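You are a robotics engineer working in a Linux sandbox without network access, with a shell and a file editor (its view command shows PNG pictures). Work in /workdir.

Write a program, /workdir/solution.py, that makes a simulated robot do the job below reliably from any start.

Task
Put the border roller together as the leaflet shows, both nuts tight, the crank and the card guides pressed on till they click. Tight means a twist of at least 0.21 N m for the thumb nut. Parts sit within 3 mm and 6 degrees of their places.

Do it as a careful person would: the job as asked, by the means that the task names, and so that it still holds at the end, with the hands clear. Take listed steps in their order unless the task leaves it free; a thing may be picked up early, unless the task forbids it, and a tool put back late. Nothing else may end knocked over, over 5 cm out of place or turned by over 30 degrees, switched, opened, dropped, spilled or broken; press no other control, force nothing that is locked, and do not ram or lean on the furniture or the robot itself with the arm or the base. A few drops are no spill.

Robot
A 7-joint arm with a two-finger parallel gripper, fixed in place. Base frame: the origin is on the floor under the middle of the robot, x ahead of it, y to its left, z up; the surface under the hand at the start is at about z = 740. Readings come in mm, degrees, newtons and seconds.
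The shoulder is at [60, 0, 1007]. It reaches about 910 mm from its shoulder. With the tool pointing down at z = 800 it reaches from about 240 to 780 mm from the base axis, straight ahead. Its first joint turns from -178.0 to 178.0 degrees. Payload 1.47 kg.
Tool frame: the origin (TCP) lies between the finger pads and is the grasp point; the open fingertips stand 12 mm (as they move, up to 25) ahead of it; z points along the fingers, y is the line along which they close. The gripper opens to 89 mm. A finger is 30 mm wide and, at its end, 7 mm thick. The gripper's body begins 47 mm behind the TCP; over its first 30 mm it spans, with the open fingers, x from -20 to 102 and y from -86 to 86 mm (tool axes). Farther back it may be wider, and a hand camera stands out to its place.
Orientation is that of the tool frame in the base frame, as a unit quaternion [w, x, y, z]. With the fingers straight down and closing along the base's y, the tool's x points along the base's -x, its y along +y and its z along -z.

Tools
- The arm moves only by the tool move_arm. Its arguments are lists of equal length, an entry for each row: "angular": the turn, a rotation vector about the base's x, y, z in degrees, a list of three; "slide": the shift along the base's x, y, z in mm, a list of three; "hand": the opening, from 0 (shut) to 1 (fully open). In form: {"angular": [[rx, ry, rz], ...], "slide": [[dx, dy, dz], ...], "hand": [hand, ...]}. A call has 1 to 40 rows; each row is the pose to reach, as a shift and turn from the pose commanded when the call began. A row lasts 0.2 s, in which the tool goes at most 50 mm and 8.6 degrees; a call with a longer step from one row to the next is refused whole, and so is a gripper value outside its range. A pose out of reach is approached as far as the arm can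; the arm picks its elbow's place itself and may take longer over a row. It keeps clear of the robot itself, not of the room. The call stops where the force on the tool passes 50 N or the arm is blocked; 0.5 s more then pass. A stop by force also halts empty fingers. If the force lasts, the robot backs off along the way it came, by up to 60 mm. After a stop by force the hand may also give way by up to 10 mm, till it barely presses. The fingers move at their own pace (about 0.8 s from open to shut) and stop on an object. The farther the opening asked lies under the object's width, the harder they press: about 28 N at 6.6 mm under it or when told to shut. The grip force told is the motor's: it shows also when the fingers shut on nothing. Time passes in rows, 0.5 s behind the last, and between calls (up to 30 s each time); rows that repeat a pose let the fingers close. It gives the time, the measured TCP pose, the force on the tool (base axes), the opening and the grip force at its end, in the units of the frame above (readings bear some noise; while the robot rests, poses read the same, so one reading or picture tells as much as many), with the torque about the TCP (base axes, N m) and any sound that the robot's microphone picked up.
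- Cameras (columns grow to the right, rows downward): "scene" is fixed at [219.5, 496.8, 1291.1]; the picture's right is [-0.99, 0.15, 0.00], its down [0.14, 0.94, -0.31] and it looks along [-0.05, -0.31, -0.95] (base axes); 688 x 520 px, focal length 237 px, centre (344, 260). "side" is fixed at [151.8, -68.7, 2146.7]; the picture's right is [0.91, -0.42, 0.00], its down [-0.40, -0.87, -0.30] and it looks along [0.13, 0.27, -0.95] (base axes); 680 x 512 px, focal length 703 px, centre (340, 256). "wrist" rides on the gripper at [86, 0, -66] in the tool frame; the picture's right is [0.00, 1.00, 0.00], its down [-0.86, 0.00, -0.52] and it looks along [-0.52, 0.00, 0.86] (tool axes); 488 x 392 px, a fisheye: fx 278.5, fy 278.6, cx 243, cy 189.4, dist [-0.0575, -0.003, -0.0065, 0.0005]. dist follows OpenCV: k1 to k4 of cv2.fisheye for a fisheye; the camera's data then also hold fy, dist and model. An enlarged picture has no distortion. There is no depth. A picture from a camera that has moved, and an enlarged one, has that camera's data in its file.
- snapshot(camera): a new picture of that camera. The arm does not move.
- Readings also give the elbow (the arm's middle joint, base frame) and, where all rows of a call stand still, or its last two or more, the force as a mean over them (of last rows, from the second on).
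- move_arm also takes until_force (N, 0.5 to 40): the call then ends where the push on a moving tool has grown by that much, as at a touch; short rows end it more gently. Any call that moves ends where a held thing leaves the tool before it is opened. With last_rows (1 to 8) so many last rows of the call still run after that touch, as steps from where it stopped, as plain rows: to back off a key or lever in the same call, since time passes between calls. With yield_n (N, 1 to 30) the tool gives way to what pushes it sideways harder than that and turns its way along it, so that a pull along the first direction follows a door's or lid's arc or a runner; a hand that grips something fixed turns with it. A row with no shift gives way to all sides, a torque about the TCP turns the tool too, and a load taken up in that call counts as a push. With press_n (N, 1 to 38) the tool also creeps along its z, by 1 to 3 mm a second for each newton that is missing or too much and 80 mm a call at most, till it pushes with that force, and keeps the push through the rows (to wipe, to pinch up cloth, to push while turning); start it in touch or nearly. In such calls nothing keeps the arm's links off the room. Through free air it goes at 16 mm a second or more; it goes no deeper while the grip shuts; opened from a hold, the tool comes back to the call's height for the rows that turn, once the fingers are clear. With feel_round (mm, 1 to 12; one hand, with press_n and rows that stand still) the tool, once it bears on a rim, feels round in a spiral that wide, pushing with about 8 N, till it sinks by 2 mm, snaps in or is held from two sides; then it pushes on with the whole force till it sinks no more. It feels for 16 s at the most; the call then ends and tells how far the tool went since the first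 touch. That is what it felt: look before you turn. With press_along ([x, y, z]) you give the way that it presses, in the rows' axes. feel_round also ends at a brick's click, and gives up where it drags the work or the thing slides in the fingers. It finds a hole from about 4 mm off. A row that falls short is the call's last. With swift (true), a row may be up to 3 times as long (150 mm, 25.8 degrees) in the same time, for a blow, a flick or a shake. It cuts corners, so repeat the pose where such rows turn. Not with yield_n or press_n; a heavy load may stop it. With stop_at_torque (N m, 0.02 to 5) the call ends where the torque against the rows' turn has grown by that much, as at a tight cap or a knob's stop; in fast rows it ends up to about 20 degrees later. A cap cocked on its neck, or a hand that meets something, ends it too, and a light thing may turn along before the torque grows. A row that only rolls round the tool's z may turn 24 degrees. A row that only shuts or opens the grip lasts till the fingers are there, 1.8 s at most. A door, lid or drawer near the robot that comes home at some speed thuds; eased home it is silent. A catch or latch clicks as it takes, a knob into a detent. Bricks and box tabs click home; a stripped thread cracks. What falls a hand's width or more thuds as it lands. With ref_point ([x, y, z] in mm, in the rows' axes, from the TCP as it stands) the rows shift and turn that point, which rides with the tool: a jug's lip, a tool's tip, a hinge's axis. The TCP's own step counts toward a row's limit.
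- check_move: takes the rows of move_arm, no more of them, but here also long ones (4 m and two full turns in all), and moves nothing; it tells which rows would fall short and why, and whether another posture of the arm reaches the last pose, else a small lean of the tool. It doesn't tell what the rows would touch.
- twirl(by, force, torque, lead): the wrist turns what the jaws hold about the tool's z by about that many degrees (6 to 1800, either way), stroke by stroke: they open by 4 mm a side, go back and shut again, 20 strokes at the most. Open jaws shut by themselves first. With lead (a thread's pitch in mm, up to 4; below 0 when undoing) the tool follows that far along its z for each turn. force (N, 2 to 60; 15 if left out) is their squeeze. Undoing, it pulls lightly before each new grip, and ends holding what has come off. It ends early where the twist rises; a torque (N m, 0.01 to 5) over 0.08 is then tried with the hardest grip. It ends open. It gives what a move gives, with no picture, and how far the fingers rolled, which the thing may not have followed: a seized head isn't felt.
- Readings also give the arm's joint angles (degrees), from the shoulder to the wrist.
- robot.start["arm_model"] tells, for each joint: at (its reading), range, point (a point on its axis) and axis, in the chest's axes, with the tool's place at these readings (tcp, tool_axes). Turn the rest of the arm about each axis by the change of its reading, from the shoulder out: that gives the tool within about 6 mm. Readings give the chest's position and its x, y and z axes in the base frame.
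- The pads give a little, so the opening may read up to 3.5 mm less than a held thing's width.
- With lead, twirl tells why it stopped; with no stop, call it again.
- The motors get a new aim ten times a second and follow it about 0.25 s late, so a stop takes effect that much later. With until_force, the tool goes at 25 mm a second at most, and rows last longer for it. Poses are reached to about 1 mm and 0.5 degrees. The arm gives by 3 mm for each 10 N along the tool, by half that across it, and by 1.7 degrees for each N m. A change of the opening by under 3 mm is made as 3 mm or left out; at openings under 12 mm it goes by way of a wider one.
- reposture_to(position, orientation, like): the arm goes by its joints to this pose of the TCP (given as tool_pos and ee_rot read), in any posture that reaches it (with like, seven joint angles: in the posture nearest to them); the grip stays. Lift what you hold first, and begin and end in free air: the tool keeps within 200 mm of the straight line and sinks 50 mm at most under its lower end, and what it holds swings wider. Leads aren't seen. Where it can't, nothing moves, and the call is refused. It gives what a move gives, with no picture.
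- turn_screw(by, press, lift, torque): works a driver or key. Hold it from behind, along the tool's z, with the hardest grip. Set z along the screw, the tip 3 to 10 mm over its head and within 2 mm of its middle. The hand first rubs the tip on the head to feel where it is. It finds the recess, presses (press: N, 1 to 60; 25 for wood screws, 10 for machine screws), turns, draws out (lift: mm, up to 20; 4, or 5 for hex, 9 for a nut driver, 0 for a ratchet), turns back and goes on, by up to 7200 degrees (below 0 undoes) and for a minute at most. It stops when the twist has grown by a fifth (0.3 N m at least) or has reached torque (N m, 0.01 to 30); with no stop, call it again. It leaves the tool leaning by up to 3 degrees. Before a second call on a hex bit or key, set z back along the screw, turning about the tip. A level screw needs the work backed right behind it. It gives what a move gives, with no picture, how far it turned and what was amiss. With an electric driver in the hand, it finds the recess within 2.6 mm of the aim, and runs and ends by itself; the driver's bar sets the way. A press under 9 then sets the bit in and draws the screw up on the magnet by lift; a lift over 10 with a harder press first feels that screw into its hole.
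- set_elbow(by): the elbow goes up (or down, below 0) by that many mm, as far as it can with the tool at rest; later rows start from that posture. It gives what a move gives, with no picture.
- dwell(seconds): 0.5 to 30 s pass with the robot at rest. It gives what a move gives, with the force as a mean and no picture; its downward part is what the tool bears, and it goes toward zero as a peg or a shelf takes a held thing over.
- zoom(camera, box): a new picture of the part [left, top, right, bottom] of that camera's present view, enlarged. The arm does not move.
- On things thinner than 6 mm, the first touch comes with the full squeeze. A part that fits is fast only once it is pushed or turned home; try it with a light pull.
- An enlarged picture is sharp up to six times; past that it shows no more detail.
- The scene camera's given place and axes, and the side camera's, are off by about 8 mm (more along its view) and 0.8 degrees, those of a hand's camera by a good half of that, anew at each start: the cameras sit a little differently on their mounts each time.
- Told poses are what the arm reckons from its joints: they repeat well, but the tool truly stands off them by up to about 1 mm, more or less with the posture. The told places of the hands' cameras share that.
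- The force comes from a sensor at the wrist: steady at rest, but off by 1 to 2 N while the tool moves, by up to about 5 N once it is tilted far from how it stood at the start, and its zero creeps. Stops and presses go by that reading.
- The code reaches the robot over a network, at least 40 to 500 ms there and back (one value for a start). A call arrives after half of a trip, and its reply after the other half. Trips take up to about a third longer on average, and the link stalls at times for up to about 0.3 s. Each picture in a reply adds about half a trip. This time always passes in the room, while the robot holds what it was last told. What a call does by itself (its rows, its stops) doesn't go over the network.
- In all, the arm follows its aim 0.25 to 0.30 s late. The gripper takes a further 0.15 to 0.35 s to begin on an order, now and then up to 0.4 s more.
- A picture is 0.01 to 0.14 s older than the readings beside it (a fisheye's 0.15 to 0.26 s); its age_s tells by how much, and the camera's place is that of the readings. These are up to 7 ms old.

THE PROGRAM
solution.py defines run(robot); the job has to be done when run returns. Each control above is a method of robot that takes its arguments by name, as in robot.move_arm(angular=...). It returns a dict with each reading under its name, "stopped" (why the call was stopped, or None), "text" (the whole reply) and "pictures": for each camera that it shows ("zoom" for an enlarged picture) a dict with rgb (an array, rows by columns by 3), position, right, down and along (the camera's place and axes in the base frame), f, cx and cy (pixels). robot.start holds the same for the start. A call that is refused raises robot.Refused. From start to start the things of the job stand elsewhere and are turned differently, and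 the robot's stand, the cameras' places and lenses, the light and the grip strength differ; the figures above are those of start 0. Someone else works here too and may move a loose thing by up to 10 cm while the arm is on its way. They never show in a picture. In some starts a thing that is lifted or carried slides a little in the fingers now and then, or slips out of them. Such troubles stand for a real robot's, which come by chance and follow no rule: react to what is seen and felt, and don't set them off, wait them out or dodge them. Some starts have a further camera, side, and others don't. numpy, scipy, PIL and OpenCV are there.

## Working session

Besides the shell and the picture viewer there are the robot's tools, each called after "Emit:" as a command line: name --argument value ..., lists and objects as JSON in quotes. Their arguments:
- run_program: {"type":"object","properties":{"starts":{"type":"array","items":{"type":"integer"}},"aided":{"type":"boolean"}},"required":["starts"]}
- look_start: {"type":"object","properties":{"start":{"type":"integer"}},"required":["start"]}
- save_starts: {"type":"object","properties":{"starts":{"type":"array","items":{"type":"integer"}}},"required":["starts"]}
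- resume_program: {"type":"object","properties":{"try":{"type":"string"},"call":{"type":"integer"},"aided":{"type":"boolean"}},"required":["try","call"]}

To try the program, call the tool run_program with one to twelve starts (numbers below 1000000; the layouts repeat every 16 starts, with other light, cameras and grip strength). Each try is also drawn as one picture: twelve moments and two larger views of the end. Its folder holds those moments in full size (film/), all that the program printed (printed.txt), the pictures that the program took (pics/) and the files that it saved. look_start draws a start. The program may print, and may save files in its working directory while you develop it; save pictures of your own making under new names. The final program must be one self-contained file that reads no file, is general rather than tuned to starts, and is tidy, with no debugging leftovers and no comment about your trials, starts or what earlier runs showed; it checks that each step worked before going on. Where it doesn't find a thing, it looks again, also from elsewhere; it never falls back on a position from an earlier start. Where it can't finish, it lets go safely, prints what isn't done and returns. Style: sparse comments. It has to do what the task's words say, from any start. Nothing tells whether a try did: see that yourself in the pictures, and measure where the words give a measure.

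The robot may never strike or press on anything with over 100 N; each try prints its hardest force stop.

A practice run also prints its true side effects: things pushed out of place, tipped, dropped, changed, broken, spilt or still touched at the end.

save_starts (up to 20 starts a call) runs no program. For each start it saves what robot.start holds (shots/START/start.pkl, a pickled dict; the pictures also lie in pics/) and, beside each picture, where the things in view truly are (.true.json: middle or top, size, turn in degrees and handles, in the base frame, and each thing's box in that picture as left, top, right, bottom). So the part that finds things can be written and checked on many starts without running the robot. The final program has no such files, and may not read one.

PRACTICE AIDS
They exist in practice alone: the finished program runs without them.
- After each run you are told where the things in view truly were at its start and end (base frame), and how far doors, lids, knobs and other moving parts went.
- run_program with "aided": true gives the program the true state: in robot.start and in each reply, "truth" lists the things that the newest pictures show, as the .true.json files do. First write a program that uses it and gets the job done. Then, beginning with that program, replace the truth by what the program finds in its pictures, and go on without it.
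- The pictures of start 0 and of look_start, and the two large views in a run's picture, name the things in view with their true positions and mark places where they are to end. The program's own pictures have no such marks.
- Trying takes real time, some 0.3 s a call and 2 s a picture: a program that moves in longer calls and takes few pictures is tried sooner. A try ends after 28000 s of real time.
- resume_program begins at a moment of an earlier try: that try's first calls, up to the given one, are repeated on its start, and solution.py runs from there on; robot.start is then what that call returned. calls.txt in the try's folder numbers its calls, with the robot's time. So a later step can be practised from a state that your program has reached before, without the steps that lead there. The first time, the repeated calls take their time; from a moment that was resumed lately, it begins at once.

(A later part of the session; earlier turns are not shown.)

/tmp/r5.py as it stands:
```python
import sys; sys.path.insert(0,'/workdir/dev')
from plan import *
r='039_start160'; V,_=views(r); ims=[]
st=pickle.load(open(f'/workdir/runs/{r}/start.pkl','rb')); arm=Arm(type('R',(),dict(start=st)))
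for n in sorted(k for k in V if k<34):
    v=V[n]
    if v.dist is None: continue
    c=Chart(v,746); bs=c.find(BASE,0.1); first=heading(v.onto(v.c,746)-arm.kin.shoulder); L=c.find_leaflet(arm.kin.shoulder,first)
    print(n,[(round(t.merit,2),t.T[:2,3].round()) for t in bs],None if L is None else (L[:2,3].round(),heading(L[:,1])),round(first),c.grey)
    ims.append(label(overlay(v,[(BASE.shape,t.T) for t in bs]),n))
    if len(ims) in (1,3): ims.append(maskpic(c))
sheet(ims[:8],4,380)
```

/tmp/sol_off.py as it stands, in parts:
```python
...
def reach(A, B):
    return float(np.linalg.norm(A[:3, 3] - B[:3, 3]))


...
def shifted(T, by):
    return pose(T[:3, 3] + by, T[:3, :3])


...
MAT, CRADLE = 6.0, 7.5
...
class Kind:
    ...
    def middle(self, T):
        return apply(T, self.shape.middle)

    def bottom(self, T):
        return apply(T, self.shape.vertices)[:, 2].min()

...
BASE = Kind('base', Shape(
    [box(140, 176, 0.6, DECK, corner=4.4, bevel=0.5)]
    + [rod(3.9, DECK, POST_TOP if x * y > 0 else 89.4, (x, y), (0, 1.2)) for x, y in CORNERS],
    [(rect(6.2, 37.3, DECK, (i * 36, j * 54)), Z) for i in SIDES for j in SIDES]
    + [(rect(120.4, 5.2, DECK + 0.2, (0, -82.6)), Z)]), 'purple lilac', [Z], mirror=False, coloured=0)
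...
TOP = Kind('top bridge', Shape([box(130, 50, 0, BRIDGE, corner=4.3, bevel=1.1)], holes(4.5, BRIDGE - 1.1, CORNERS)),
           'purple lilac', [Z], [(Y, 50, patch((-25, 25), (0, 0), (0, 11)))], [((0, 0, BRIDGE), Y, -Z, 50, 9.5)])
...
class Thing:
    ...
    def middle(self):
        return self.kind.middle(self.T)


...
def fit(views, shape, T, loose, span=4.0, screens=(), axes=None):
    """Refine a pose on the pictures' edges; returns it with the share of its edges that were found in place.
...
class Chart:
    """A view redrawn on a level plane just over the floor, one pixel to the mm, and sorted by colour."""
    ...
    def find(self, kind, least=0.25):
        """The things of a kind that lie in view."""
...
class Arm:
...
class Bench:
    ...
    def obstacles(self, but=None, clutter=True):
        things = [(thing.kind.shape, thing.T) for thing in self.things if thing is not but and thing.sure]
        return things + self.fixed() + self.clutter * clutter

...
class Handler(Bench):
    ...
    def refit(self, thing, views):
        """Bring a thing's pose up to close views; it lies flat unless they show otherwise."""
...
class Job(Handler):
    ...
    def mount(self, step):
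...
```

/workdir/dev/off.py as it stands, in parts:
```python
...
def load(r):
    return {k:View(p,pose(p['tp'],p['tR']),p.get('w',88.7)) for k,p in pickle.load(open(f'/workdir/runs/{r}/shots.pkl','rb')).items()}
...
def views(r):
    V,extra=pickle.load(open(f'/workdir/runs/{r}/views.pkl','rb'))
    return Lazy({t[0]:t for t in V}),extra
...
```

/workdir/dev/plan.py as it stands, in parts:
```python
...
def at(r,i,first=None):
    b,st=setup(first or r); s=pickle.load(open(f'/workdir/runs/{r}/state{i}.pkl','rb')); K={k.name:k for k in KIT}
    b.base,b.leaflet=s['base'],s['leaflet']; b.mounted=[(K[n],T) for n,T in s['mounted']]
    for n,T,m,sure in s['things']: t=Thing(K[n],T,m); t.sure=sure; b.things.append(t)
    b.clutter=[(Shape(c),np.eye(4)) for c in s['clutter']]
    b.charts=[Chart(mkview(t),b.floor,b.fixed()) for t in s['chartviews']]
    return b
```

```bash
cd /workdir/dev; cat p3_vis.py; cat plan.py off.py fin.py check.py
```

```text
# ---------------------------------------------------------------- pictures

def contrast(change):
    """The strength of a change in tones; one of colour counts more than one of brightness."""
    grey = change.mean(-1, keepdims=True)
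    return np.sqrt(grey[..., 0] ** 2 + 3 * ((change - grey) ** 2).sum(-1))


class View:
    """A picture with its camera. `frame` is the camera's pose: x right, y down, z along."""

    def __init__(self, picture, tool=None, width=0.0):
        self.rgb = np.asarray(picture['rgb'])
        self.f = np.array([picture['f'], picture.get('fy', picture['f'])], float)
        self.c = np.array([picture['cx'], picture['cy']], float)
        self.dist = np.array(picture['dist'], float) if picture.get('model') == 'fisheye' else None
        if self.dist is None:
            self.c -= 0.5
        axes = np.column_stack([picture[k] for k in ('right', 'down', 'along')])
        self.frame = self.told = pose(picture['position'], Rotation.from_matrix(axes).as_matrix())
        self.tool, self.screens = tool, [] if tool is None else [(hand(width, False), tool)]
        self.size = np.array(self.rgb.shape[1::-1])
        self.tones = cv2.GaussianBlur(np.log(self.rgb.astype(np.float32) + 25), (0, 0), 0.9)
        self.grain = np.median(contrast(np.gradient(self.tones[::4], axis=1)) * np.exp(self.tones[::4].mean(2)))

    def mounted(self, mount):
        """The camera's pose, given its place in the tool and the turn of its axes from the told ones."""
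        R = self.tool[:3, :3]
        return pose(apply(self.tool, mount[:3]), rot(R @ mount[3:], 1) @ self.told[:3, :3])

    def pixels(self, points):
        """The pixels of points given in the camera's axes."""
        if self.dist is None:
            return points[..., :2] / np.maximum(points[..., 2:], 1e-3) * self.f + self.c
        r = np.maximum(np.hypot(points[..., 0], points[..., 1]), 1e-9)
        t = np.minimum(np.arctan2(r, points[..., 2]), 1.45)
        bent = t * np.polyval([*self.dist[::-1], 1], t * t)
        return points[..., :2] * (bent / r)[..., None] * self.f + self.c

    def project(self, points):
        return self.pixels(apply(inv(self.frame), points))

    def rays(self, pixels):
        q = (np.asarray(pixels, float) - self.c) / self.f
        if self.dist is None:
            return unit(np.concatenate([q, np.ones_like(q[..., :1])], -1)) @ self.frame[:3, :3].T
        bent = np.maximum(np.linalg.norm(q, axis=-1, keepdims=True), 1e-9)
        t = bent
        for _ in range(8):
            t = np.minimum(bent / np.polyval([*self.dist[::-1], 1], t * t), 1.45)
        return np.concatenate([q / bent * np.sin(t), np.cos(t)], -1) @ self.frame[:3, :3].T

    def onto(self, pixels, height):
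        d, eye = self.rays(pixels), self.frame[:3, 3]
        return eye + d * ((height - eye[2]) / np.minimum(d[..., 2:], -1e-3))

    def shows(self, pixels, margin=2):
        return ((pixels >= margin) & (pixels < self.size - 1 - margin)).all(-1)

    def sample(self, image, pixels):
        q = pixels.astype(np.float32)
        return cv2.remap(image, q[..., 0], q[..., 1], cv2.INTER_LINEAR, borderMode=cv2.BORDER_REPLICATE)

    def blocked(self, points, screens, slack=0.3):
        hidden = np.zeros(len(points), bool)
        for shape, T in [*self.screens, *screens]:
            K = inv(T)
            hidden |= shape.hides(apply(K, self.frame[:3, 3]), apply(K, points), slack)
        return hidden


class Edges:
    """A shape's edges in one view, each matched with the likeliest edge in the picture."""

    def __init__(self, view, shape, T, span, screens=()):
        M = inv(view.frame) @ T
        eye = inv(M)[:3, 3]
        self.view, self.scale = view, np.linalg.norm(shape.vertices - eye, axis=1).mean() / view.f[0]
        edges, t = shape.outline(eye, np.clip(4 * self.scale, 0.7, shape.radius / 8))
        a, b = (shape.vertices[shape.ends[edges, k]] for k in (0, 1))
        points = a + (b - a) * t[:, None]
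        px = view.pixels(apply(M, points))
        keep = view.shows(px, 4) & (apply(M, points)[:, 2] > 20)
        own = shape.drawn[edges]
        keep[keep] = ~np.where(own[keep], shape.hides(eye, points[keep] + 1.5 * shape.left[edges[keep]]),
                               shape.hides(eye, points[keep]))
        keep[keep] = ~view.blocked(apply(T, points[keep]), screens)
        self.points, px = points[keep], px[keep]
        self.count = len(px)
        if not self.count:
            return
        ahead = unit(view.pixels(apply(M, self.points + 0.1 * unit(b - a)[keep])) - px)
        self.normal = ahead[:, ::-1] * [1, -1]
        n = int(np.clip(span / self.scale, 3, 70)) + 1
        s = np.arange(-n, n + 1)
        line = px[:, None] + s[:, None] * self.normal[:, None]
        profile = sum(view.sample(view.tones, line + k * ahead[:, None]) for k in (-2, 0, 2)) / 3
        power = contrast(np.gradient(profile, axis=1))
        peak = (power[:, 1:-1] >= power[:, :-2]) & (power[:, 1:-1] > power[:, 2:])
        merit = peak * np.minimum(power[:, 1:-1], 0.12) ** 0.8 * np.exp(-1.2 * (s[1:-1] / n) ** 2)
        k, rows = merit.argmax(1) + 1, np.arange(len(px))
        before, best, after = power[rows, k - 1], power[rows, k], power[rows, k + 1]
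        shift = s[k] + np.clip(0.5 * (before - after) / np.minimum(before - 2 * best + after, -1e-9), -1, 1)
        self.target = px + shift[:, None] * self.normal
        noise = 2 * view.grain * np.exp(-profile[rows, k].mean(1))
        self.trust = np.clip((best - np.maximum(noise, 0.008)) / 0.025, 0, 1) * peak[rows, k - 1]

    def errors(self, T, frame=None):
        """How far (mm, across the line of sight) each edge stands off its match."""
        M = inv(self.view.frame if frame is None else frame) @ T
        return ((self.view.pixels(apply(M, self.points)) - self.target) * self.normal).sum(1) * self.scale


def fit(views, shape, T, loose, span=4.0, screens=(), axes=None):
    """Refine a pose on the pictures' edges; returns it with the share of its edges that were found in place.

    `loose` is how far it may be off along and about `axes` (those of the room at its middle if left out).
    """
    first = pose(apply(T, shape.middle)) if axes is None else axes
    A, K, loose, share = first, inv(first) @ T, np.array(loose, float), 0.0
    for span in np.geomspace(span, 0.6, int(3 * np.log(span / 0.6)) + 2):
        found = [e for e in (Edges(v, shape, A @ K, span, screens) for v in views) if e.count]
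        if sum(e.count for e in found) < 15:
            return T, 0.0
        trust = np.concatenate([e.trust for e in found])
        grain = np.concatenate([np.full(e.count, e.scale) for e in found])
        width = np.maximum(0.35 * span, 0.7 * grain)

        def errors(P):
            return np.concatenate([e.errors(P @ K) for e in found])

        r = errors(A)
        J = np.column_stack([(errors(A @ step(d)) - r) * 100 for d in np.eye(6) / 100])
        d, before = np.zeros(6), offset(first, A)
        for _ in range(6):
            w = trust / (1 + ((r + J @ d) / width) ** 2) ** 2 / (6 * width ** 2)
            d = -np.linalg.solve((J.T * w) @ J + np.diag(loose ** -2), (J.T * w) @ r + before / loose ** 2)
        A = A @ step(d)
        share = float(np.mean((np.abs(errors(A)) < np.maximum(0.4, 0.8 * grain)) & (trust > 0.1)))
    return A @ K, share


def search(views, shape, T, loose, span, screens=()):
    """Like fit, from several places round the pose until one suits well."""
    best = (T, 0.0)
    for shift in [0 * Z, *ring(span, 0, n=6)]:
        best = max(best, fit(views, shape, shifted(T, shift), loose, span, screens), key=lambda f: f[1])
        if best[1] > 0.78:
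            break
    return best


def stub_contrast(views, T):
    """How clearly a rod shows beyond a roller's journal at +x; 1 is the dividing line."""
    seen = []
    for view in views:
        across = unit(np.cross(T[:3, 0], T[:3, 3] - view.frame[:3, 3]))
        grid = apply(T, np.outer(np.linspace(68, 79, 12), X))[:, None] + np.outer(np.linspace(-5.5, 5.5, 23), across)
        pixels = view.project(grid)
        if view.shows(pixels).all() and view.blocked(grid.reshape(-1, 3), [(PLAIN.shape, T)]).mean() < 0.1:
            seen.append(np.abs(np.diff(np.median(view.sample(view.tones, pixels), axis=0), axis=0)).sum())
    return min(seen, default=1.0)


def stub_first(views, T):
    """The dotted roller's pose, turned so that its +x end is the one with the stub for the crank."""
    return max((T, T @ turn(Z, 180)), key=lambda T: stub_contrast(views, T))


def fit_part(views, kind, T, loose, span, screens=()):
    shape = PLAIN.shape if kind is DOTTED else kind.shape
    T, share = fit(views, shape, T, loose, span, screens)
    for moves in kind.lookalikes():
        others = [fit(views, shape, kind.tidy(T) @ move, loose, span, screens) for move in moves[1:]]
        T, share = max([(T, share)] + others, key=lambda f: f[1])
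    return stub_first(views, T) if kind is DOTTED else T, share


def colour_share(view, kind, T, screens, grey):
    """How much of a part's place shows its colour, in a light in which the mat looks `grey`."""
    points = apply(T, kind.coloured.skin)
    pixels = view.project(points)
    pixels = pixels[view.shows(pixels) & ~view.blocked(points, [*screens, (kind.shape, T)])]
    if len(pixels) < 8:
        return 0.0
    rgb = view.sample(cv2.GaussianBlur(view.rgb.astype(np.float32), (0, 0), 1.5), pixels[None])
    h, s, v = cv2.cvtColor(rgb * grey.mean() / grey, cv2.COLOR_RGB2HSV)[0].T
    hue = dict(red=0, yellow=48, teal=182, purple=290).get(kind.colour.split()[0])
    if hue is None:
        return float(np.mean(s * v < 0.22 * v + 8))
    return float(np.mean((np.abs(wrap(h - hue)) < (24 if hue < 90 else 42)) & (s > (0.25 if hue < 90 else 0.08))))


def fit_leaflet(views, T):
    """The leaflet's pose, brought up to the line where the mat meets its white foot."""
    x, y, found = np.arange(-180.0, 181, 6), np.arange(-24.0, 25), []
    grid = apply(T, np.dstack([*np.meshgrid(x, y), np.zeros((len(y), len(x)))]))
    for view in views:
        pixels = view.project(grid)
        total = np.cumsum(view.sample(view.tones, pixels).mean(-1), axis=0)
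        rise = (total[8:] - 2 * total[4:-4] + total[:-8]) / 4
        usable = view.shows(pixels).all(0) & (rise.max(0) > 0.25)
        found += zip(x[usable], y[4 + rise.argmax(0)][usable] + 0.5)
    if len(found) < 30:
        return T
    x, y = np.transpose(found)
    slope, shift = least_squares(lambda p: p[0] * x + p[1] - y, [0, np.median(y)], loss='cauchy').x
    return T @ pose(shift * Y, rot(Z, np.degrees(slope)))


def calibrate(views, poses, mount, floor=None):
    """The hand camera's mounting and the base's pose, from views in which the base was fitted one by one."""
    found = [Edges(view, BASE.shape, T, 0.8) for view, T in zip(views, poses)]

    def errors(x):
        T = poses[0] @ step(x[6:])
        edges = [e.errors(T, e.view.mounted(mount + x[:6])) * e.trust for e in found]
        level = [] if floor is None else np.tile([T[2, 3] - floor, 80 * T[2, 0], 80 * T[2, 1]], 200)
        return np.concatenate(edges + [x[:6] / [30, 30, 30, 3, 3, 3], level])

    x = least_squares(errors, np.zeros(12), loss='soft_l1', f_scale=0.3).x
    return mount + x[:6], poses[0] @ step(x[6:]), float(np.median(np.abs(errors(x))))
import sys; sys.path.insert(0,'/workdir/dev')
from bench import *
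import sol_off
sol_off.log=lambda *a:None
def job(r):
    b,st=setup(r); s=pickle.load(open(f'/workdir/runs/{r}/state0.pkl','rb')); K={k.name:k for k in KIT}
    for n,T,m,sure in s['things']: t=Thing(K[n],T,m); t.sure=sure; b.things.append(t)
    for c in b.charts: b.note_clutter(c)
    return b
def chain(b,th,places):
    out=''
    for _ in range(7):
        if b.final_grasp(th,places): return out+'F'
        g=b.passing_grasp(th,places)
        if g is None:
            p=b.way_out(th)
            if p is None or out.count('n')>=3: return out+'X'
            th.T=shifted(th.T,p[1]); out+='n'; continue
        th.T=g.to@inv(g.tool)@th.T; k=th.kind
        if k.topple and len(out.replace('n',''))==0: r,T=0,(th.T if k is GUIDES else k.rest_of(th.T)[1]); th.T=k.lying(swing(T[:3,:3]@k.rests[0][2],Z)@T[:3,:3],[*th.middle[:2],b.floor])
        out+=str(th.kind.rest_of(th.T)[0])
    return out+'L'
def one(a):
    r,seed=a; cv2.setNumThreads(1)
    b=job(r); rng=np.random.default_rng(seed); out=r+': '
    for kind in KIT:
        step=next(s for s in STEPS if s.kind is kind)
        places=[b.place_for(step,*g)[1] for g in kind.grips]
        for rest in range(len(kind.rests)):
            while True:
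                T=kind.lying(rot(Z,rng.uniform(0,360))@kind.rests[rest],apply(b.leaflet,[rng.uniform(-340,340),rng.uniform(-380,-10),0]))
                if not touching(apply(T,kind.shape.skin),b.obstacles(),6): break
            th=Thing(kind,T,1); b.things.append(th); t=time.time()
            p=th.middle; c=chain(b,th,places); b.things.remove(th); t=time.time()-t
            out+=f' {kind.name[:3]}{rest}:{c}'+(f'({t:.0f}s)' if t>6 else '')+(f'@{p[:2].round()}r{np.linalg.norm(p[:2]-[60,0]):.0f}' if c[-1]!='F' else '')
    return out
if __name__=='__main__':
    with Pool(2) as p:
        for o in p.imap(one,[(r,i) for i,r in enumerate(sys.argv[1:])]): print(o,flush=True)
def at(r,i,first=None):
    b,st=setup(first or r); s=pickle.load(open(f'/workdir/runs/{r}/state{i}.pkl','rb')); K={k.name:k for k in KIT}
    b.base,b.leaflet=s['base'],s['leaflet']; b.mounted=[(K[n],T) for n,T in s['mounted']]
    for n,T,m,sure in s['things']: t=Thing(K[n],T,m); t.sure=sure; b.things.append(t)
    b.clutter=[(Shape(c),np.eye(4)) for c in s['clutter']]
    b.charts=[Chart(mkview(t),b.floor,b.fixed()) for t in s['chartviews']]
    return b
import pickle,sys,time,glob,json
src=''.join(open(f).read()+'\n\n' for f in sorted(glob.glob('/workdir/dev/p[0-9]_*.py')))
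open('/tmp/sol_off.py','w').write(src); sys.path.insert(0,'/tmp')
from sol_off import *
np.set_printoptions(suppress=True,linewidth=170,precision=2)
def load(r):
    return {k:View(p,pose(p['tp'],p['tR']),p.get('w',88.7)) for k,p in pickle.load(open(f'/workdir/runs/{r}/shots.pkl','rb')).items()}
def overlay(v,items,g=.7,screens=()):
    im=(255*(v.rgb[...,::-1]/255.)**g).astype(np.uint8).copy()
    for sh,T in items:
        e=Edges(v,sh,T,1,screens)
        if e.count:
            for q in v.project(apply(T,e.points)): cv2.circle(im,(int(q[0]*16),int(q[1]*16)),10,(0,255,0),-1,cv2.LINE_AA,4)
    return im
def P(x,y,yaw,z=746): return pose([x,y,z],rot(Z,yaw))
M0=np.array([86,0,-65.5,0,0,0.])
class Lazy(dict):
    def __getitem__(s,n):
        n,rgb,f,c,dist,frame,told,tool,w=dict.__getitem__(s,n)
        v=View(dict(rgb=rgb if rgb.ndim==3 else cv2.imdecode(rgb,1),f=f[0],fy=f[1],cx=c[0],cy=c[1],position=told[:3,3],right=told[:3,0],down=told[:3,1],along=told[:3,2]),tool,w)
        v.c,v.dist,v.frame,v.n=c,dist,frame,n; return v
def views(r):
    V,extra=pickle.load(open(f'/workdir/runs/{r}/views.pkl','rb'))
    return Lazy({t[0]:t for t in V}),extra
def sheet(ims,cols=4,size=488):
    ims=[cv2.resize(i,None,fx=size/max(i.shape[:2]),fy=size/max(i.shape[:2]),interpolation=cv2.INTER_AREA) for i in ims]
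    ims=[np.pad(i,((0,size-i.shape[0]),(0,size-i.shape[1]),(0,0))) for i in ims]
    while len(ims)%cols: ims.append(ims[0]*0)
    cv2.imwrite('/tmp/m.png',np.vstack([np.hstack(ims[i:i+cols]) for i in range(0,len(ims),cols)]))
def label(im,t): cv2.putText(im,str(t),(4,22),0,.7,(0,255,255),2); return im
"""Builds the final solution.py from p1..p8 without the log/note lines, and lints it."""
import ast, glob, re, sys, builtins
parts = [open(f).read().strip('\n') for f in sorted(glob.glob('/workdir/dev/p[1-8]_*.py'))]
src = '\n\n\n'.join(parts) + '\n'
src = ''.join(l for l in src.splitlines(True) if not re.match(r'\s*(log|note)\(', l))
out = sys.argv[1] if len(sys.argv) > 1 else '/workdir/solution.py'
open(out, 'w').write(src)
tree = ast.parse(src)
loads = {n.id for n in ast.walk(tree) if isinstance(n, ast.Name) and isinstance(n.ctx, ast.Load)}
attrs = {n.attr for n in ast.walk(tree) if isinstance(n, ast.Attribute) and isinstance(n.ctx, ast.Load)}
stored = {n.attr for n in ast.walk(tree) if isinstance(n, ast.Attribute) and isinstance(n.ctx, ast.Store)}
print('attrs never read', stored - attrs)
known = set(dir(builtins))
for n in ast.walk(tree):
    if isinstance(n, (ast.FunctionDef, ast.ClassDef)):
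        known.add(n.name)
        if n.name not in loads | attrs and not n.name.startswith('__'): print('unused def', n.name)
    if isinstance(n, (ast.Import, ast.ImportFrom)):
        for a in n.names:
            known.add(a.asname or a.name)
            if (a.asname or a.name) not in loads: print('unused import', a.name)
    if isinstance(n, ast.Name) and isinstance(n.ctx, ast.Store): known.add(n.id)
    if isinstance(n, ast.arg): known.add(n.arg)
    if isinstance(n, ast.ExceptHandler) and n.name: known.add(n.name)
    if isinstance(n, ast.FunctionDef):
        l = {m.id for m in ast.walk(n) if isinstance(m, ast.Name) and isinstance(m.ctx, ast.Load)}
        s = {m.id for m in ast.walk(n) if isinstance(m, ast.Name) and isinstance(m.ctx, ast.Store)} | {a.arg for a in n.args.args}
        if s - l - {'_', 'self'}: print('unused in', n.name, s - l - {'_', 'self'})
print('undefined', loads - known)
for n in tree.body:
    if isinstance(n, ast.Assign):
        for m in ast.walk(n):
            if isinstance(m, ast.Name) and isinstance(m.ctx, ast.Store) and m.id not in loads: print('unused global', m.id)
print(len(src.splitlines()), 'lines; longest', max(map(len, src.splitlines())))
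import sys,glob,re
for d in sorted(glob.glob(f'/workdir/runs/{sys.argv[1]}_*')):
    L=open(d+'/log.txt').read().split('\n'); step='-'; out=[]
    for l in L:
        if l.startswith('STEP'): step=l.split()[1]; last=l
        m=re.search(r'(MISHAP \D{10,34}|HEARD.*|REFUSED.{0,40}|no grip|no grasp|touched \S+|nudge|on base \S+|stray \S+|moved\?|STOP .{0,60}|felt \S+|Traceback|Error.*)',l)
        if m and 'held thing left' not in l: out.append(f'{step}/{l.split()[0]}:{m.group(1)}')
    print(d.split('/')[-1],last.split()[-2],'; '.join(out))
```

```bash
cd /workdir/dev; export OMP_NUM_THREADS=1; cat > /tmp/r6.py <<'E'
import sys; sys.path.insert(0,'/workdir/dev')
from plan import *
r='039_start163'; b=at(r,12); V,_=views(r)
th=next(t for t in b.things if t.kind is TOP); T0=th.T
print(sorted(k for k in V if 492<k<530))
for a,c in ((496,499),(503,506),(510,513)):
    first,second=V[a],V[c]; th.T=T0
    T,s=b.refit(th,[first]); print('examine',s,TOP.middle(T),TOP.bottom(T)); th.T=planned=T
    ray=th.middle-first.frame[:3,3]
    for rise in (0,MAT,-MAT,MAT/2,-MAT/2):
        S=shifted(planned,ray*rise/ray[2])
        T,s=fit([second],TOP.shape,S,(6,6,.1,.2,.2,8),4,b.obstacles(th,False)); th.T=S
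        T2,s2=b.refit(th,[first,second])
        print('  ',rise,round(s,2),round(reach(T,S),1),'refit',round(s2,2),TOP.middle(T2),round(TOP.bottom(T2),1))
E
python3 /tmp/r6.py; grep -n "top bridge\|bridge" /workdir/runs/039_start163/*.txt | head -8; python3 /tmp/r5.py
```

```text
[496, 499, 503, 506, 510, 513, 517, 520, 524, 527]
examine 0.5747663551401869 [328.92 561.89 745.63] 739.6254990782464
   0 0.4 1.5 refit 0.69 [331.02 565.45 751.63] 745.6
   6.0 0.96 0.9 refit 0.69 [331.02 565.45 751.63] 745.6
   -6.0 0.24 2.5 refit 0.69 [330.41 564.47 751.63] 745.6
   3.0 0.41 1.2 refit 0.69 [330.41 564.47 751.63] 745.6
   -3.0 0.44 2.8 refit 0.69 [330.41 564.47 751.63] 745.6
examine 0.5688073394495413 [329.48 562.44 745.63] 739.6255469494967
   0 0.46 1.6 refit 0.81 [330.91 565.45 751.63] 745.6
   6.0 0.95 0.4 refit 0.81 [330.92 565.45 751.63] 745.6
   -6.0 0.42 3.1 refit 0.81 [330.92 565.45 751.63] 745.6
   3.0 0.41 0.3 refit 0.81 [330.91 565.45 751.63] 745.6
   -3.0 0.44 1.9 refit 0.7 [330.21 564.4  751.63] 745.6
examine 0.5753424657534246 [329.16 561.99 745.63] 739.6256207918445
   0 0.41 1.5 refit 0.73 [331.05 565.62 751.63] 745.6
   6.0 0.94 0.9 refit 0.73 [331.05 565.62 751.63] 745.6
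   -6.0 0.33 3.0 refit 0.75 [330.46 564.66 751.62] 745.6
   3.0 0.41 1.1 refit 0.74 [330.46 564.66 751.62] 745.6
   -3.0 0.45 2.7 refit 0.75 [330.46 564.66 751.62] 745.6
/workdir/runs/039_start163/log.txt:138:STEP 12 top bridge 492 119
/workdir/runs/039_start163/log.txt:139:   496 examine top bridge [0.57, 0.75] (0, 1.1199212965796195) [329.05 562.06 747.31]
/workdir/runs/039_start163/log.txt:141:   503 examine top bridge [0.74, 0.57] (0, 1.3617705653484888) [329.56 562.55 747.04]
/workdir/runs/039_start163/log.txt:143:   510 examine top bridge [0.74, 0.58] (0, 1.1835848947763978) [329.29 562.14 747.33]
/workdir/runs/039_start163/log.txt:145:   517 examine top bridge [0.75, 0.69] (0, 1.3620901283667934) [329.2  562.36 747.51]
/workdir/runs/039_start163/log.txt:147:   524 examine top bridge [0.75, 0.55] (0, 1.4759916262698274) [329.66 562.21 747.25]
/workdir/runs/039_start163/log.txt:150:   578 examine top bridge [0.57, 0.57] (0, 2.784925354712252e-05) [329.21 561.91 745.63]
/workdir/runs/039_start163/log.txt:153:   648 examine top bridge [0.57, 0.57] (0, 2.3287840231354886e-05) [329.2  561.88 745.63]
4 [(0.26, array([349., 312.]))] (array([478., 462.]), 44.71862555342907) 56 [ 99.01 100.2   99.21]
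6 [(0.19, array([349., 314.]))] (array([480., 465.]), 44.844116429219504) 56 [109.46 110.93 109.79]
9 [] (array([474., 455.]), 44.52674556735348) 81 [92.43 96.17 93.75]
13 [(0.28, array([356., 313.]))] (array([478., 467.]), 45.40163472200715) 31 [104.63 104.31 102.36]
17 [(0.19, array([ 70., 825.])), (0.13, array([116., 792.]))] (array([-34., 504.]), 132.82305072785238) 111 [113.71 113.48 106.98]
22 [(0.32, array([366., 307.]))] (array([588., 364.]), 45.17202463683389) 1 [97.49 96.62 91.63]
26 [(0.26, array([349., 312.]))] (array([478., 462.]), 44.70146825247872) 56 [91.76 92.89 91.97]
28 [(0.2, array([347., 316.]))] (array([479., 466.]), 44.961027925196) 56 [108.98 107.5  107.08]
31 [] (array([473., 455.]), 44.21180695215088) 81 [93.82 97.51 95.12]
```

```bash
cd /workdir/dev; head -30 /workdir/runs/039_start160/log.txt; cat bench.py | head -40; cat p1_geom.py | sed -n 1,222p
```

```text
   22 MISHAP the base is not to be seen
   56 cal [0.9, 0.77, 0.88, 0.86, 0.85, 0.77] [ 90.27   5.48 -77.69  -0.34   0.43  -0.06] [359.71 303.15 746.5 ] 0.22
   82 cal [0.92, 0.78, 0.88, 0.86, 0.85, 0.78, 0.13, 0.0, 0.8, 0.74, 0.7, 0.88] [ 90.33   4.63 -77.66  -0.22   0.43  -0.62] [359.77 303.13 746.41] 0.19
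   82 cal [ 90.33   4.63 -77.66  -0.22   0.43  -0.62] [359.79 303.12 746.42] 51.57 69.97
   82 beari: 0.84/0 0.75/0 0.74/0 0.48/0 | press: 0.73/0 0.71/0 | top b: 0.90/0 | feed : 0.64/0 | exit : 0.97/0 0.57/0 | plain: 0.68/0 0.30/0 0.30/0 | dotte: 0.56/0 | thumb: 0.70/0 0.70/0 | card : 0.76/0 0.70/0 | crank: 0.84/0
STEP 0 bearing block 82 70
   85 examine bearing block [0.99, 0.99] (0, 0.0001228277354659245) [ 59.31 399.2  758.92]
   88 take True lean 0 1.0 [-0.1  -0.03  0.    0.   -0.   -0.05] [ 59.27 399.1  758.93]
   92 gripped 50.0 [ 0.13  0.   -0.02 -0.01  0.26 -0.23]
   98 held [-0.16  0.25 -0.75 -0.    0.02  0.11] 0.98 0.98 [ 0.06  0.27 -1.01 -0.01 -0.2   0.1 ]
   99 base 0.86 [ 0.27  0.19  0.1  -0.01  0.   -0.1 ]
   100 hover 0 [ 0.19 -0.24 -0.   -0.01  0.02 -0.09]
   101 seat 0.65 [-1.3 -1.2  0. ] []
   104 sits None 0.99 0.39 [-0.39 -0.16  0.6 ] 0.23
STEP 1 bearing block 104 73
   109 examine bearing block [0.96, 0.96] (0, 4.937144968632158e-05) [353.77 506.43 758.93]
   114 take True lean 0 0.99 [-2.28 -0.12  0.    0.   -0.   -0.11] [355.92 505.66 758.93]
   117 gripped 50.0 [ 0.23  0.08 -0.32 -0.05 -0.22 -0.08]
   122 held [ 0.98  0.12 -0.64 -0.    0.03  0.12] 0.98 0.98 [ 1.21  0.13 -0.9  -0.05 -0.18  0.09]
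   123 base 0.83 [ 0.28 -0.07 -0.04 -0.01 -0.    0.05]
   126 hover 0 [ 0.53  0.06  0.   -0.04  0.07  0.11]
   127 seat 0.65 [-2.4 -1.4  0.8] []
   130 sits None 0.99 0.73 [-1.25 -0.15  0.74] 0.11
STEP 2 plain roller 130 76
   135 examine plain roller [0.84, 0.84] (0, 2.3397136763167146e-05) [497.95 129.06 766.1 ]
   140 take True lean 0 0.88 [-0.49  0.12  0.83  2.74  0.    0.  ] [498.22 128.63 766.93]
   143 gripped 25.2 [-0.2   0.1   0.32  0.04  0.11 -0.  ]
   150 held [0.47 0.22 0.27 0.   0.04 0.09] 0.93 0.94 [ 0.42  0.21  0.43  0.01 -0.01  0.09]
   151 base 0.66 [-0.68 -0.75  0.01 -0.   -0.   -0.02]
   152 hover 0 [ 0.22 -0.17 -0.    0.   -0.01  0.29]
import sys; sys.path.insert(0,'/workdir/dev')
from off import *
from multiprocessing import Pool
import os
def mkview(t):
    n,rgb,f,c,dist,frame,told,tool,w=t
    v=View(dict(rgb=rgb if rgb.ndim==3 else cv2.imdecode(rgb,1),f=f[0],fy=f[1],cx=c[0],cy=c[1],position=told[:3,3],right=told[:3,0],down=told[:3,1],along=told[:3,2]),tool,w)
    v.c,v.dist,v.frame,v.n=c,dist,frame,n; return v
def truth_of(r):
    s=int(r.split('start')[1])%16
    return pickle.load(open(f'/workdir/dev/truth.pkl','rb'))[s]
def setup(r):
    s=pickle.load(open(f'/workdir/runs/{r}/state0.pkl','rb')); st=pickle.load(open(f'/workdir/runs/{r}/start.pkl','rb'))
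    class R: start=st; Refused=Exception
    b=Job(R()); b.floor,b.base,b.leaflet,b.arm.mount=s['floor'],s['base'],s['leaflet'],s['mount']
    b.charts=[Chart(mkview(t),b.floor,b.fixed()) for t in s['chartviews']]
    return b,st
def one(r):
    cv2.setNumThreads(1)
    b,st=setup(r); t=time.time(); b.take_stock([th for c in b.charts for th in b.detect(c)])
    tr=st.get('truth') or truth_of(r); out=r[4:]+' %.0fs '%(time.time()-t); miss=[]; used=set()
    for k in KIT:
        out+='|'+k.name[:3]
        for x in [x for x in tr if x['name']==k.name]:
            c=[th for th in b.things if th.kind is k and np.linalg.norm(th.middle-x['centre'])<9]
            if c: out+=' %02.0f%s'%(c[0].merit*100,'r%d'%k.rest_of(c[0].T)[0] if k.rest_of(c[0].T)[0] else ''); used.add(id(c[0]))
            else: out+=' --'
            if not c or c[0].merit<0.45: miss.append((r,k.name,x['centre']))
        f=[th.merit for th in b.things if th.kind is k and id(th) not in used and (th.merit>0.38 or k is CRANK)]
        if f: out+=' F'+','.join('%02.0f'%(m*100) for m in f)
    return out,miss
def maskpic(c):
    im=np.zeros_like(c.rgb,dtype=np.uint8)
    for k,col in dict(mat=(90,90,90),wood=(40,80,130),purple=(200,0,200),red=(0,0,255),teal=(200,200,0),yellow=(0,255,255),white=(255,255,255),black=(255,0,0),dotted=(0,255,0)).items(): im[c.masks[k]>0]=col
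    return im
if __name__=='__main__':
    with Pool(2) as p: res=p.map(one,sys.argv[1:])
    miss=[]
    for o,m in res: print(o); miss+=m
    ims=[]
"""Assembles the border roller.

Every part is a small 3-D model that is matched to the hand camera's pictures: on the table, in the
fingers and in its place. Lengths are in mm, angles in degrees, poses are 4 x 4 matrices.
"""
from dataclasses import dataclass
from functools import cached_property, lru_cache
from itertools import islice, pairwise, product

import cv2
import numpy as np
from scipy.ndimage import uniform_filter
from scipy.optimize import least_squares
from scipy.spatial import ConvexHull
from scipy.spatial.transform import Rotation

X, Y, Z = np.eye(3)


# ---------------------------------------------------------------- poses

def unit(v):
    return v / np.maximum(np.linalg.norm(v, axis=-1, keepdims=True), 1e-12)


def rot(axis, degrees):
    return Rotation.from_rotvec(np.asarray(axis, float) * degrees, degrees=True).as_matrix()


def rotvec(R):
    return Rotation.from_matrix(R).as_rotvec(degrees=True)


def pose(p=(0, 0, 0), R=None):
    T = np.eye(4)
    T[:3, 3] = p
    if R is not None:
        T[:3, :3] = R
    return T


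def turn(axis, degrees):
    return pose(R=rot(axis, degrees))


def inv(T):
    return pose(-T[:3, :3].T @ T[:3, 3], T[:3, :3].T)


def apply(T, points):
    return np.asarray(points, float) @ T[:3, :3].T + T[:3, 3]


def step(d):
    """The pose of a small shift (mm) and turn (degrees)."""
    return pose(d[:3], rot(d[3:], 1))


def offset(A, B):
    """Shift and turn from pose A to pose B, in A's axes."""
    D = inv(A) @ B
    return np.r_[D[:3, 3], rotvec(D[:3, :3])]


def heading(v):
    return float(np.degrees(np.arctan2(v[1], v[0])))


def wrap(a):
    return (a + 180) % 360 - 180


def angle(a, b):
    return float(np.degrees(np.arccos(np.clip(unit(a) @ unit(b), -1, 1))))


def reach(A, B):
    return float(np.linalg.norm(A[:3, 3] - B[:3, 3]))


def apart(A, B):
    return reach(A, B), float(np.linalg.norm(offset(A, B)[3:]))


def shifted(T, by):
    return pose(T[:3, 3] + by, T[:3, :3])


def between(A, B, t):
    return pose(A[:3, 3] + t * (B[:3, 3] - A[:3, 3]), rot(rotvec(B[:3, :3] @ A[:3, :3].T), t) @ A[:3, :3])


def swing(a, b):
    """The least rotation that takes direction a to direction b."""
    axis = np.cross(a, b)
    if np.linalg.norm(axis) < 1e-6:
        axis = np.cross(a, Y if abs(a[1]) < 0.9 else X)
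    return rot(unit(axis), angle(a, b))


def about(point, R):
    return pose(point - R @ point, R)


# ---------------------------------------------------------------- shapes

def rect(w, d, z, at=(0, 0), corner=0.0):
    if not corner:
        return np.array([[at[0] + i * w / 2, at[1] + j * d / 2, z] for i, j in ((1, 1), (-1, 1), (-1, -1), (1, -1))])
    centres = rect(w - 2 * corner, d - 2 * corner, z, at)
    return np.array([c + corner * rot(Z, 90 * k + a)[:, 0] for k, c in enumerate(centres) for a in range(0, 91, 18)])


def ring(r, z, at=(0, 0), n=32):
    a = np.arange(n) * 2 * np.pi / n
    return np.c_[at[0] + r * np.cos(a), at[1] + r * np.sin(a), np.full(n, float(z))]


def box(w, d, z0, z1, at=(0, 0), corner=0.0, bevel=0.0):
    loops = [rect(w, d, z0, at, corner), rect(w, d, z1 - bevel, at, corner)]
    if bevel:
        loops.append(rect(w - 2 * bevel, d - 2 * bevel, z1, at, corner and corner - bevel))
    return np.vstack(loops)


def lathe(profile, at=(0, 0)):
    return np.vstack([ring(r, z, at) for r, z in profile])


def rod(r, z0, z1, at=(0, 0), bevels=(0, 0)):
    lo, hi = bevels
    return lathe([(r - lo, z0)] * bool(lo) + [(r, z0 + lo), (r, z1 - hi)] + [(r - hi, z1)] * bool(hi), at)


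def along_x(points):
    return points[:, [2, 0, 1]]


class Shape:
    """Convex solids, and closed lines (with their face's normal) that are drawn on them."""

    def __init__(self, solids, lines=(), creased=False):
        self.solids, self.lines, self.planes, edges, start = list(solids), list(lines), [], [], 0
        for points in solids:
            hull = ConvexHull(points)
            normals = hull.equations[:, :3]
            self.planes.append(np.unique(hull.equations.round(5), axis=0))
            for i, (corners, neighbours) in enumerate(zip(hull.simplices, hull.neighbors)):
                for k, j in enumerate(neighbours):
                    if j > i and normals[i] @ normals[j] < 0.9999:
                        edges.append((*(np.delete(corners, k) + start), *normals[i], *normals[j], 0))
            start += len(points)
        for points, normal in lines:
            n = len(points)
            edges += [(start + i, start + (i + 1) % n, *normal, *normal, 1) for i in range(n)]
            start += n
        self.vertices = np.vstack(list(solids) + [points for points, _ in lines])
        edges = np.array(edges)
        self.ends, self.left, self.right = edges[:, :2].astype(int), edges[:, 2:5], edges[:, 5:8]
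        self.drawn = edges[:, 8] > 0
        self.sharp = (np.einsum('ij,ij->i', self.left, self.right) < 0.5) & creased
        self.balls = [(s.mean(0), np.linalg.norm(s - s.mean(0), axis=1).max()) for s in solids]
        self.low, self.high = self.vertices.min(0), self.vertices.max(0)
        self.middle = (self.low + self.high) / 2
        self.radius = np.linalg.norm(self.vertices - self.middle, axis=1).max()

    @cached_property
    def skin(self):
        """The corners, and points all over the surface about 3 mm apart (more on large things)."""
        pitch, points = max(3.0, self.radius / 36), list(self.solids)
        for solid in self.solids:
            for corners in solid[ConvexHull(solid).simplices]:
                n = int(np.ptp(corners, axis=0).max() * 1.5 / pitch) + 2
                a, b = np.triu_indices(n)
                points.append(np.c_[a, b - a, n - 1 - b] @ corners / (n - 1))
        points = np.vstack(points)
        return points[np.unique((points / pitch).round(), axis=0, return_index=True)[1]]

    @cached_property
    def seams(self):
        """For 16 stretches of each edge, whether two solids meet flush there, so that nothing shows."""
        def inside(p):
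            return np.any([(p @ planes[:, :3].T + planes[:, 3]).max(-1) < 0 for planes in self.planes], axis=0)

        points = np.linspace(*self.vertices[self.ends.T], 33, axis=1)[:, 1::2]
        left, right = 0.3 * self.left[:, None], 0.3 * self.right[:, None]
        covered = inside(points + left - right) | inside(points - left + right)
        return covered & ~inside(points + left + right) & ~self.drawn[:, None]

    def hides(self, eye, points, slack=0.3):
        """Which points lie behind this shape, seen from the eye (all in its own axes)."""
        hidden, rays = np.zeros(len(points), bool), unit(points - eye)
        for planes, (centre, radius) in zip(self.planes, self.balls):
            near = np.flatnonzero(((centre - eye) ** 2).sum() - (rays @ (centre - eye)) ** 2 < radius ** 2)
            gap = planes[:, :3] @ eye + planes[:, 3] + slack
            rate = (points[near] - eye) @ planes[:, :3].T
            t = -gap / np.where(np.abs(rate) < 1e-9, 1e-9, rate)
            hidden[near] |= np.where(rate < 0, t, 0).max(1) < np.where(rate >= 0, t, 1).min(1).clip(max=1)
        return hidden

    def touches(self, points, margin):
        points = points[((points > self.low - margin) & (points < self.high + margin)).all(1)]
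        for planes, (centre, radius) in zip(self.planes, self.balls):
            near = points[((points - centre) ** 2).sum(1) < (radius + margin) ** 2]
            if ((near @ planes[:, :3].T + planes[:, 3]).max(1) < margin).any():
                return True
        return False

    def outline(self, eye, spacing):
        """Evenly spread places on the edges that show from the eye: (edge, fraction along it)."""
        a, b = self.vertices[self.ends[:, 0]], self.vertices[self.ends[:, 1]]
        view = unit(eye - a)
        left, right = np.einsum('ij,ij->i', view, self.left), np.einsum('ij,ij->i', view, self.right)
        inner = (np.minimum(left, right) > 0.12) & (self.drawn | self.sharp)
        edges = np.flatnonzero((left * right < 0) | inner)
        length = np.linalg.norm(np.cross(b - a, view), axis=1)[edges]
        total = np.cumsum(length)
        s = np.arange(spacing / 2, total[-1], spacing)
        k = np.searchsorted(total, s)
        edges, t = edges[k], 1 - (total[k] - s) / length[k]
        real = ~self.seams[edges, (t * 16).astype(int).clip(0, 15)]
        return edges[real], t[real]
```

```bash
cd /workdir/dev; export OMP_NUM_THREADS=1; grep -n "LYING" p*.py | head -3; cat > /tmp/r7.py <<'E'
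import sys; sys.path.insert(0,'/workdir/dev')
from plan import *
def one(r):
    V,_=views(r); out=r
    st=pickle.load(open(f'/workdir/runs/{r}/start.pkl','rb')); arm=Arm(type('R',(),dict(start=st)))
    s=pickle.load(open(f'/workdir/runs/{r}/state0.pkl','rb'))
    out+=f" mount off {(s['mount'][:3]-arm.mount[:3]).round()} "
    for n in sorted(k for k in V if k<34):
        v=V[n]
        if v.dist is None: continue
        c=Chart(v,746); bs=c.find(BASE,0.05)
        for t in bs:
            ray=t.middle-v.frame[:3,3]
            f=max((fit([v],BASE.shape,shifted(t.T,ray*dz/ray[2]),(5,5,5,1,1,3),4) for dz in (0,-9,9)),key=lambda f:f[1])
            out+=f' [{n} {t.merit:.2f} {f[1]:.2f} d{reach(f[0],s["base"]):.0f}]'
    return out
if __name__=='__main__':
    with Pool(2) as p:
        for o in p.imap(one,[d.split('/')[-1] for d in sorted(glob.glob('/workdir/runs/039_*')+glob.glob('/workdir/runs/034_*'))]): print(o)
E
python3 /tmp/r7.py
```

```text
p2_parts.py:7:LYING = (6, 6, 1.5, 2, 2, 8)
p4_find.py:174:                T, share = fit([self.view], kind.shape, shifted(T, ray * lift / ray[2]), LYING, 5, self.screens)
p4_find.py:178:                T, better = fit_part([self.view], kind, T, LYING, 4, self.screens)
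034_start124 mount off [0. 6. 1.]  [4 0.68 0.86 d11] [4 0.65 0.86 d11]
034_start126 mount off [3. 2. 1.]  [4 0.72 0.85 d6] [4 0.67 0.84 d6] [6 0.76 0.86 d6] [9 0.58 0.86 d7]
034_start132 mount off [-1. -0.  3.]  [4 0.64 0.84 d1]
034_start133 mount off [ 0. -1.  3.]  [4 0.61 0.87 d2] [4 0.63 0.87 d2]
034_start134 mount off [-7.  2. 10.]  [4 0.31 0.52 d9] [4 0.22 0.82 d13] [8 0.39 0.98 d13]
034_start135 mount off [3. 1. 4.]  [4 0.55 0.76 d7]
034_start136 mount off [-3. -3.  4.]  [4 0.57 0.84 d7] [4 0.60 0.84 d7]
034_start137 mount off [ 5. -0. -7.]  [4 0.47 0.78 d10] [4 0.21 0.84 d10]
034_start138 mount off [ 2. -2. -6.]  [4 0.69 0.85 d7]
034_start139 mount off [-4.  5. -3.]  [4 0.68 0.85 d7] [4 0.25 0.38 d9]
034_start141 mount off [ -2.  -3. -10.]  [5 0.52 0.64 d14] [5 0.23 0.63 d14]
034_start142 mount off [-3. -2.  2.]  [3 0.80 0.85 d5] [3 0.71 0.85 d5]
039_start143 mount off [-6. -2.  2.]  [4 0.59 0.84 d7] [4 0.68 0.83 d7] [6 0.73 0.84 d7]
039_start155 mount off [ 5. -1. -6.]  [4 0.56 0.69 d8] [4 0.07 0.19 d19]
039_start156 mount off [-1. -3.  6.]  [4 0.59 0.88 d5] [4 0.31 0.39 d9]
039_start157 mount off [-1.  4. -7.]  [4 0.65 0.73 d11]
039_start158 mount off [  5.   3. -13.]  [4 0.40 0.84 d16] [4 0.15 0.84 d16]
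039_start159 mount off [-6. -1. -1.]  [4 0.68 0.86 d3] [6 0.78 0.86 d3]
039_start160 mount off [  4.   5. -14.]  [4 0.26 0.44 d16] [6 0.19 0.32 d15] [13 0.28 0.54 d19] [17 0.19 0.36 d597] [17 0.13 0.32 d547] [22 0.32 0.69 d16] [26 0.26 0.42 d16] [28 0.20 0.44 d24]
039_start161 mount off [-2. -1. -1.]  [4 0.82 0.87 d4]
039_start162 mount off [-4.  6.  5.]  [4 0.59 0.86 d12] [4 0.54 0.85 d12]
039_start163 mount off [-5.  4.  3.]  [4 0.63 0.84 d8] [4 0.65 0.85 d8]
039_start164 mount off [ 3. -0.  1.]  [4 0.68 0.86 d3]
039_start165 mount off [ 5. -4. -6.]  [4 0.72 0.85 d10] [4 0.65 0.85 d10]
```

```bash
cd /workdir/dev; export OMP_NUM_THREADS=1; sed -i 's/for dz in (0,-9,9)/for dz in (0,-8,8,-16,16)/; s/c.find(BASE,0.05)/c.find(BASE,0.1)/' /tmp/r7.py; python3 /tmp/r7.py | cut -c1-330
```

```text
034_start124 mount off [0. 6. 1.]  [4 0.68 0.87 d11] [4 0.65 0.87 d11]
034_start126 mount off [3. 2. 1.]  [4 0.72 0.85 d6] [4 0.67 0.85 d6] [6 0.76 0.86 d6] [9 0.58 0.87 d9]
034_start132 mount off [-1. -0.  3.]  [4 0.64 0.84 d1]
034_start133 mount off [ 0. -1.  3.]  [4 0.61 0.88 d2] [4 0.63 0.87 d2]
034_start134 mount off [-7.  2. 10.]  [4 0.31 0.54 d9] [4 0.22 0.92 d14] [8 0.39 0.96 d12]
034_start135 mount off [3. 1. 4.]  [4 0.55 0.79 d6]
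034_start136 mount off [-3. -3.  4.]  [4 0.57 0.84 d7] [4 0.60 0.84 d7]
034_start137 mount off [ 5. -0. -7.]  [4 0.47 0.79 d8] [4 0.21 0.83 d10]
034_start138 mount off [ 2. -2. -6.]  [4 0.69 0.85 d7]
034_start139 mount off [-4.  5. -3.]  [4 0.68 0.84 d7] [4 0.25 0.52 d18]
034_start141 mount off [ -2.  -3. -10.]  [5 0.52 0.69 d18] [5 0.23 0.68 d18]
034_start142 mount off [-3. -2.  2.]  [3 0.80 0.85 d5] [3 0.71 0.85 d5]
039_start143 mount off [-6. -2.  2.]  [4 0.59 0.85 d8] [4 0.68 0.86 d8] [6 0.73 0.85 d8]
039_start155 mount off [ 5. -1. -6.]  [4 0.56 0.70 d8]
039_start156 mount off [-1. -3.  6.]  [4 0.59 0.88 d5] [4 0.31 0.38 d9]
039_start157 mount off [-1.  4. -7.]  [4 0.65 0.73 d11]
039_start158 mount off [  5.   3. -13.]  [4 0.40 0.86 d17] [4 0.15 0.87 d17]
039_start159 mount off [-6. -1. -1.]  [4 0.68 0.86 d4] [6 0.78 0.86 d3]
039_start160 mount off [  4.   5. -14.]  [4 0.26 0.58 d20] [6 0.19 0.32 d22] [13 0.28 0.66 d26] [17 0.19 0.36 d597] [17 0.13 0.33 d550] [22 0.32 0.66 d7] [26 0.26 0.59 d21] [28 0.20 0.48 d23]
039_start161 mount off [-2. -1. -1.]  [4 0.82 0.87 d4]
039_start162 mount off [-4.  6.  5.]  [4 0.59 0.86 d12] [4 0.54 0.85 d12]
039_start163 mount off [-5.  4.  3.]  [4 0.63 0.85 d8] [4 0.65 0.84 d8]
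039_start164 mount off [ 3. -0.  1.]  [4 0.68 0.87 d3]
039_start165 mount off [ 5. -4. -6.]  [4 0.72 0.85 d10] [4 0.65 0.85 d10]
```

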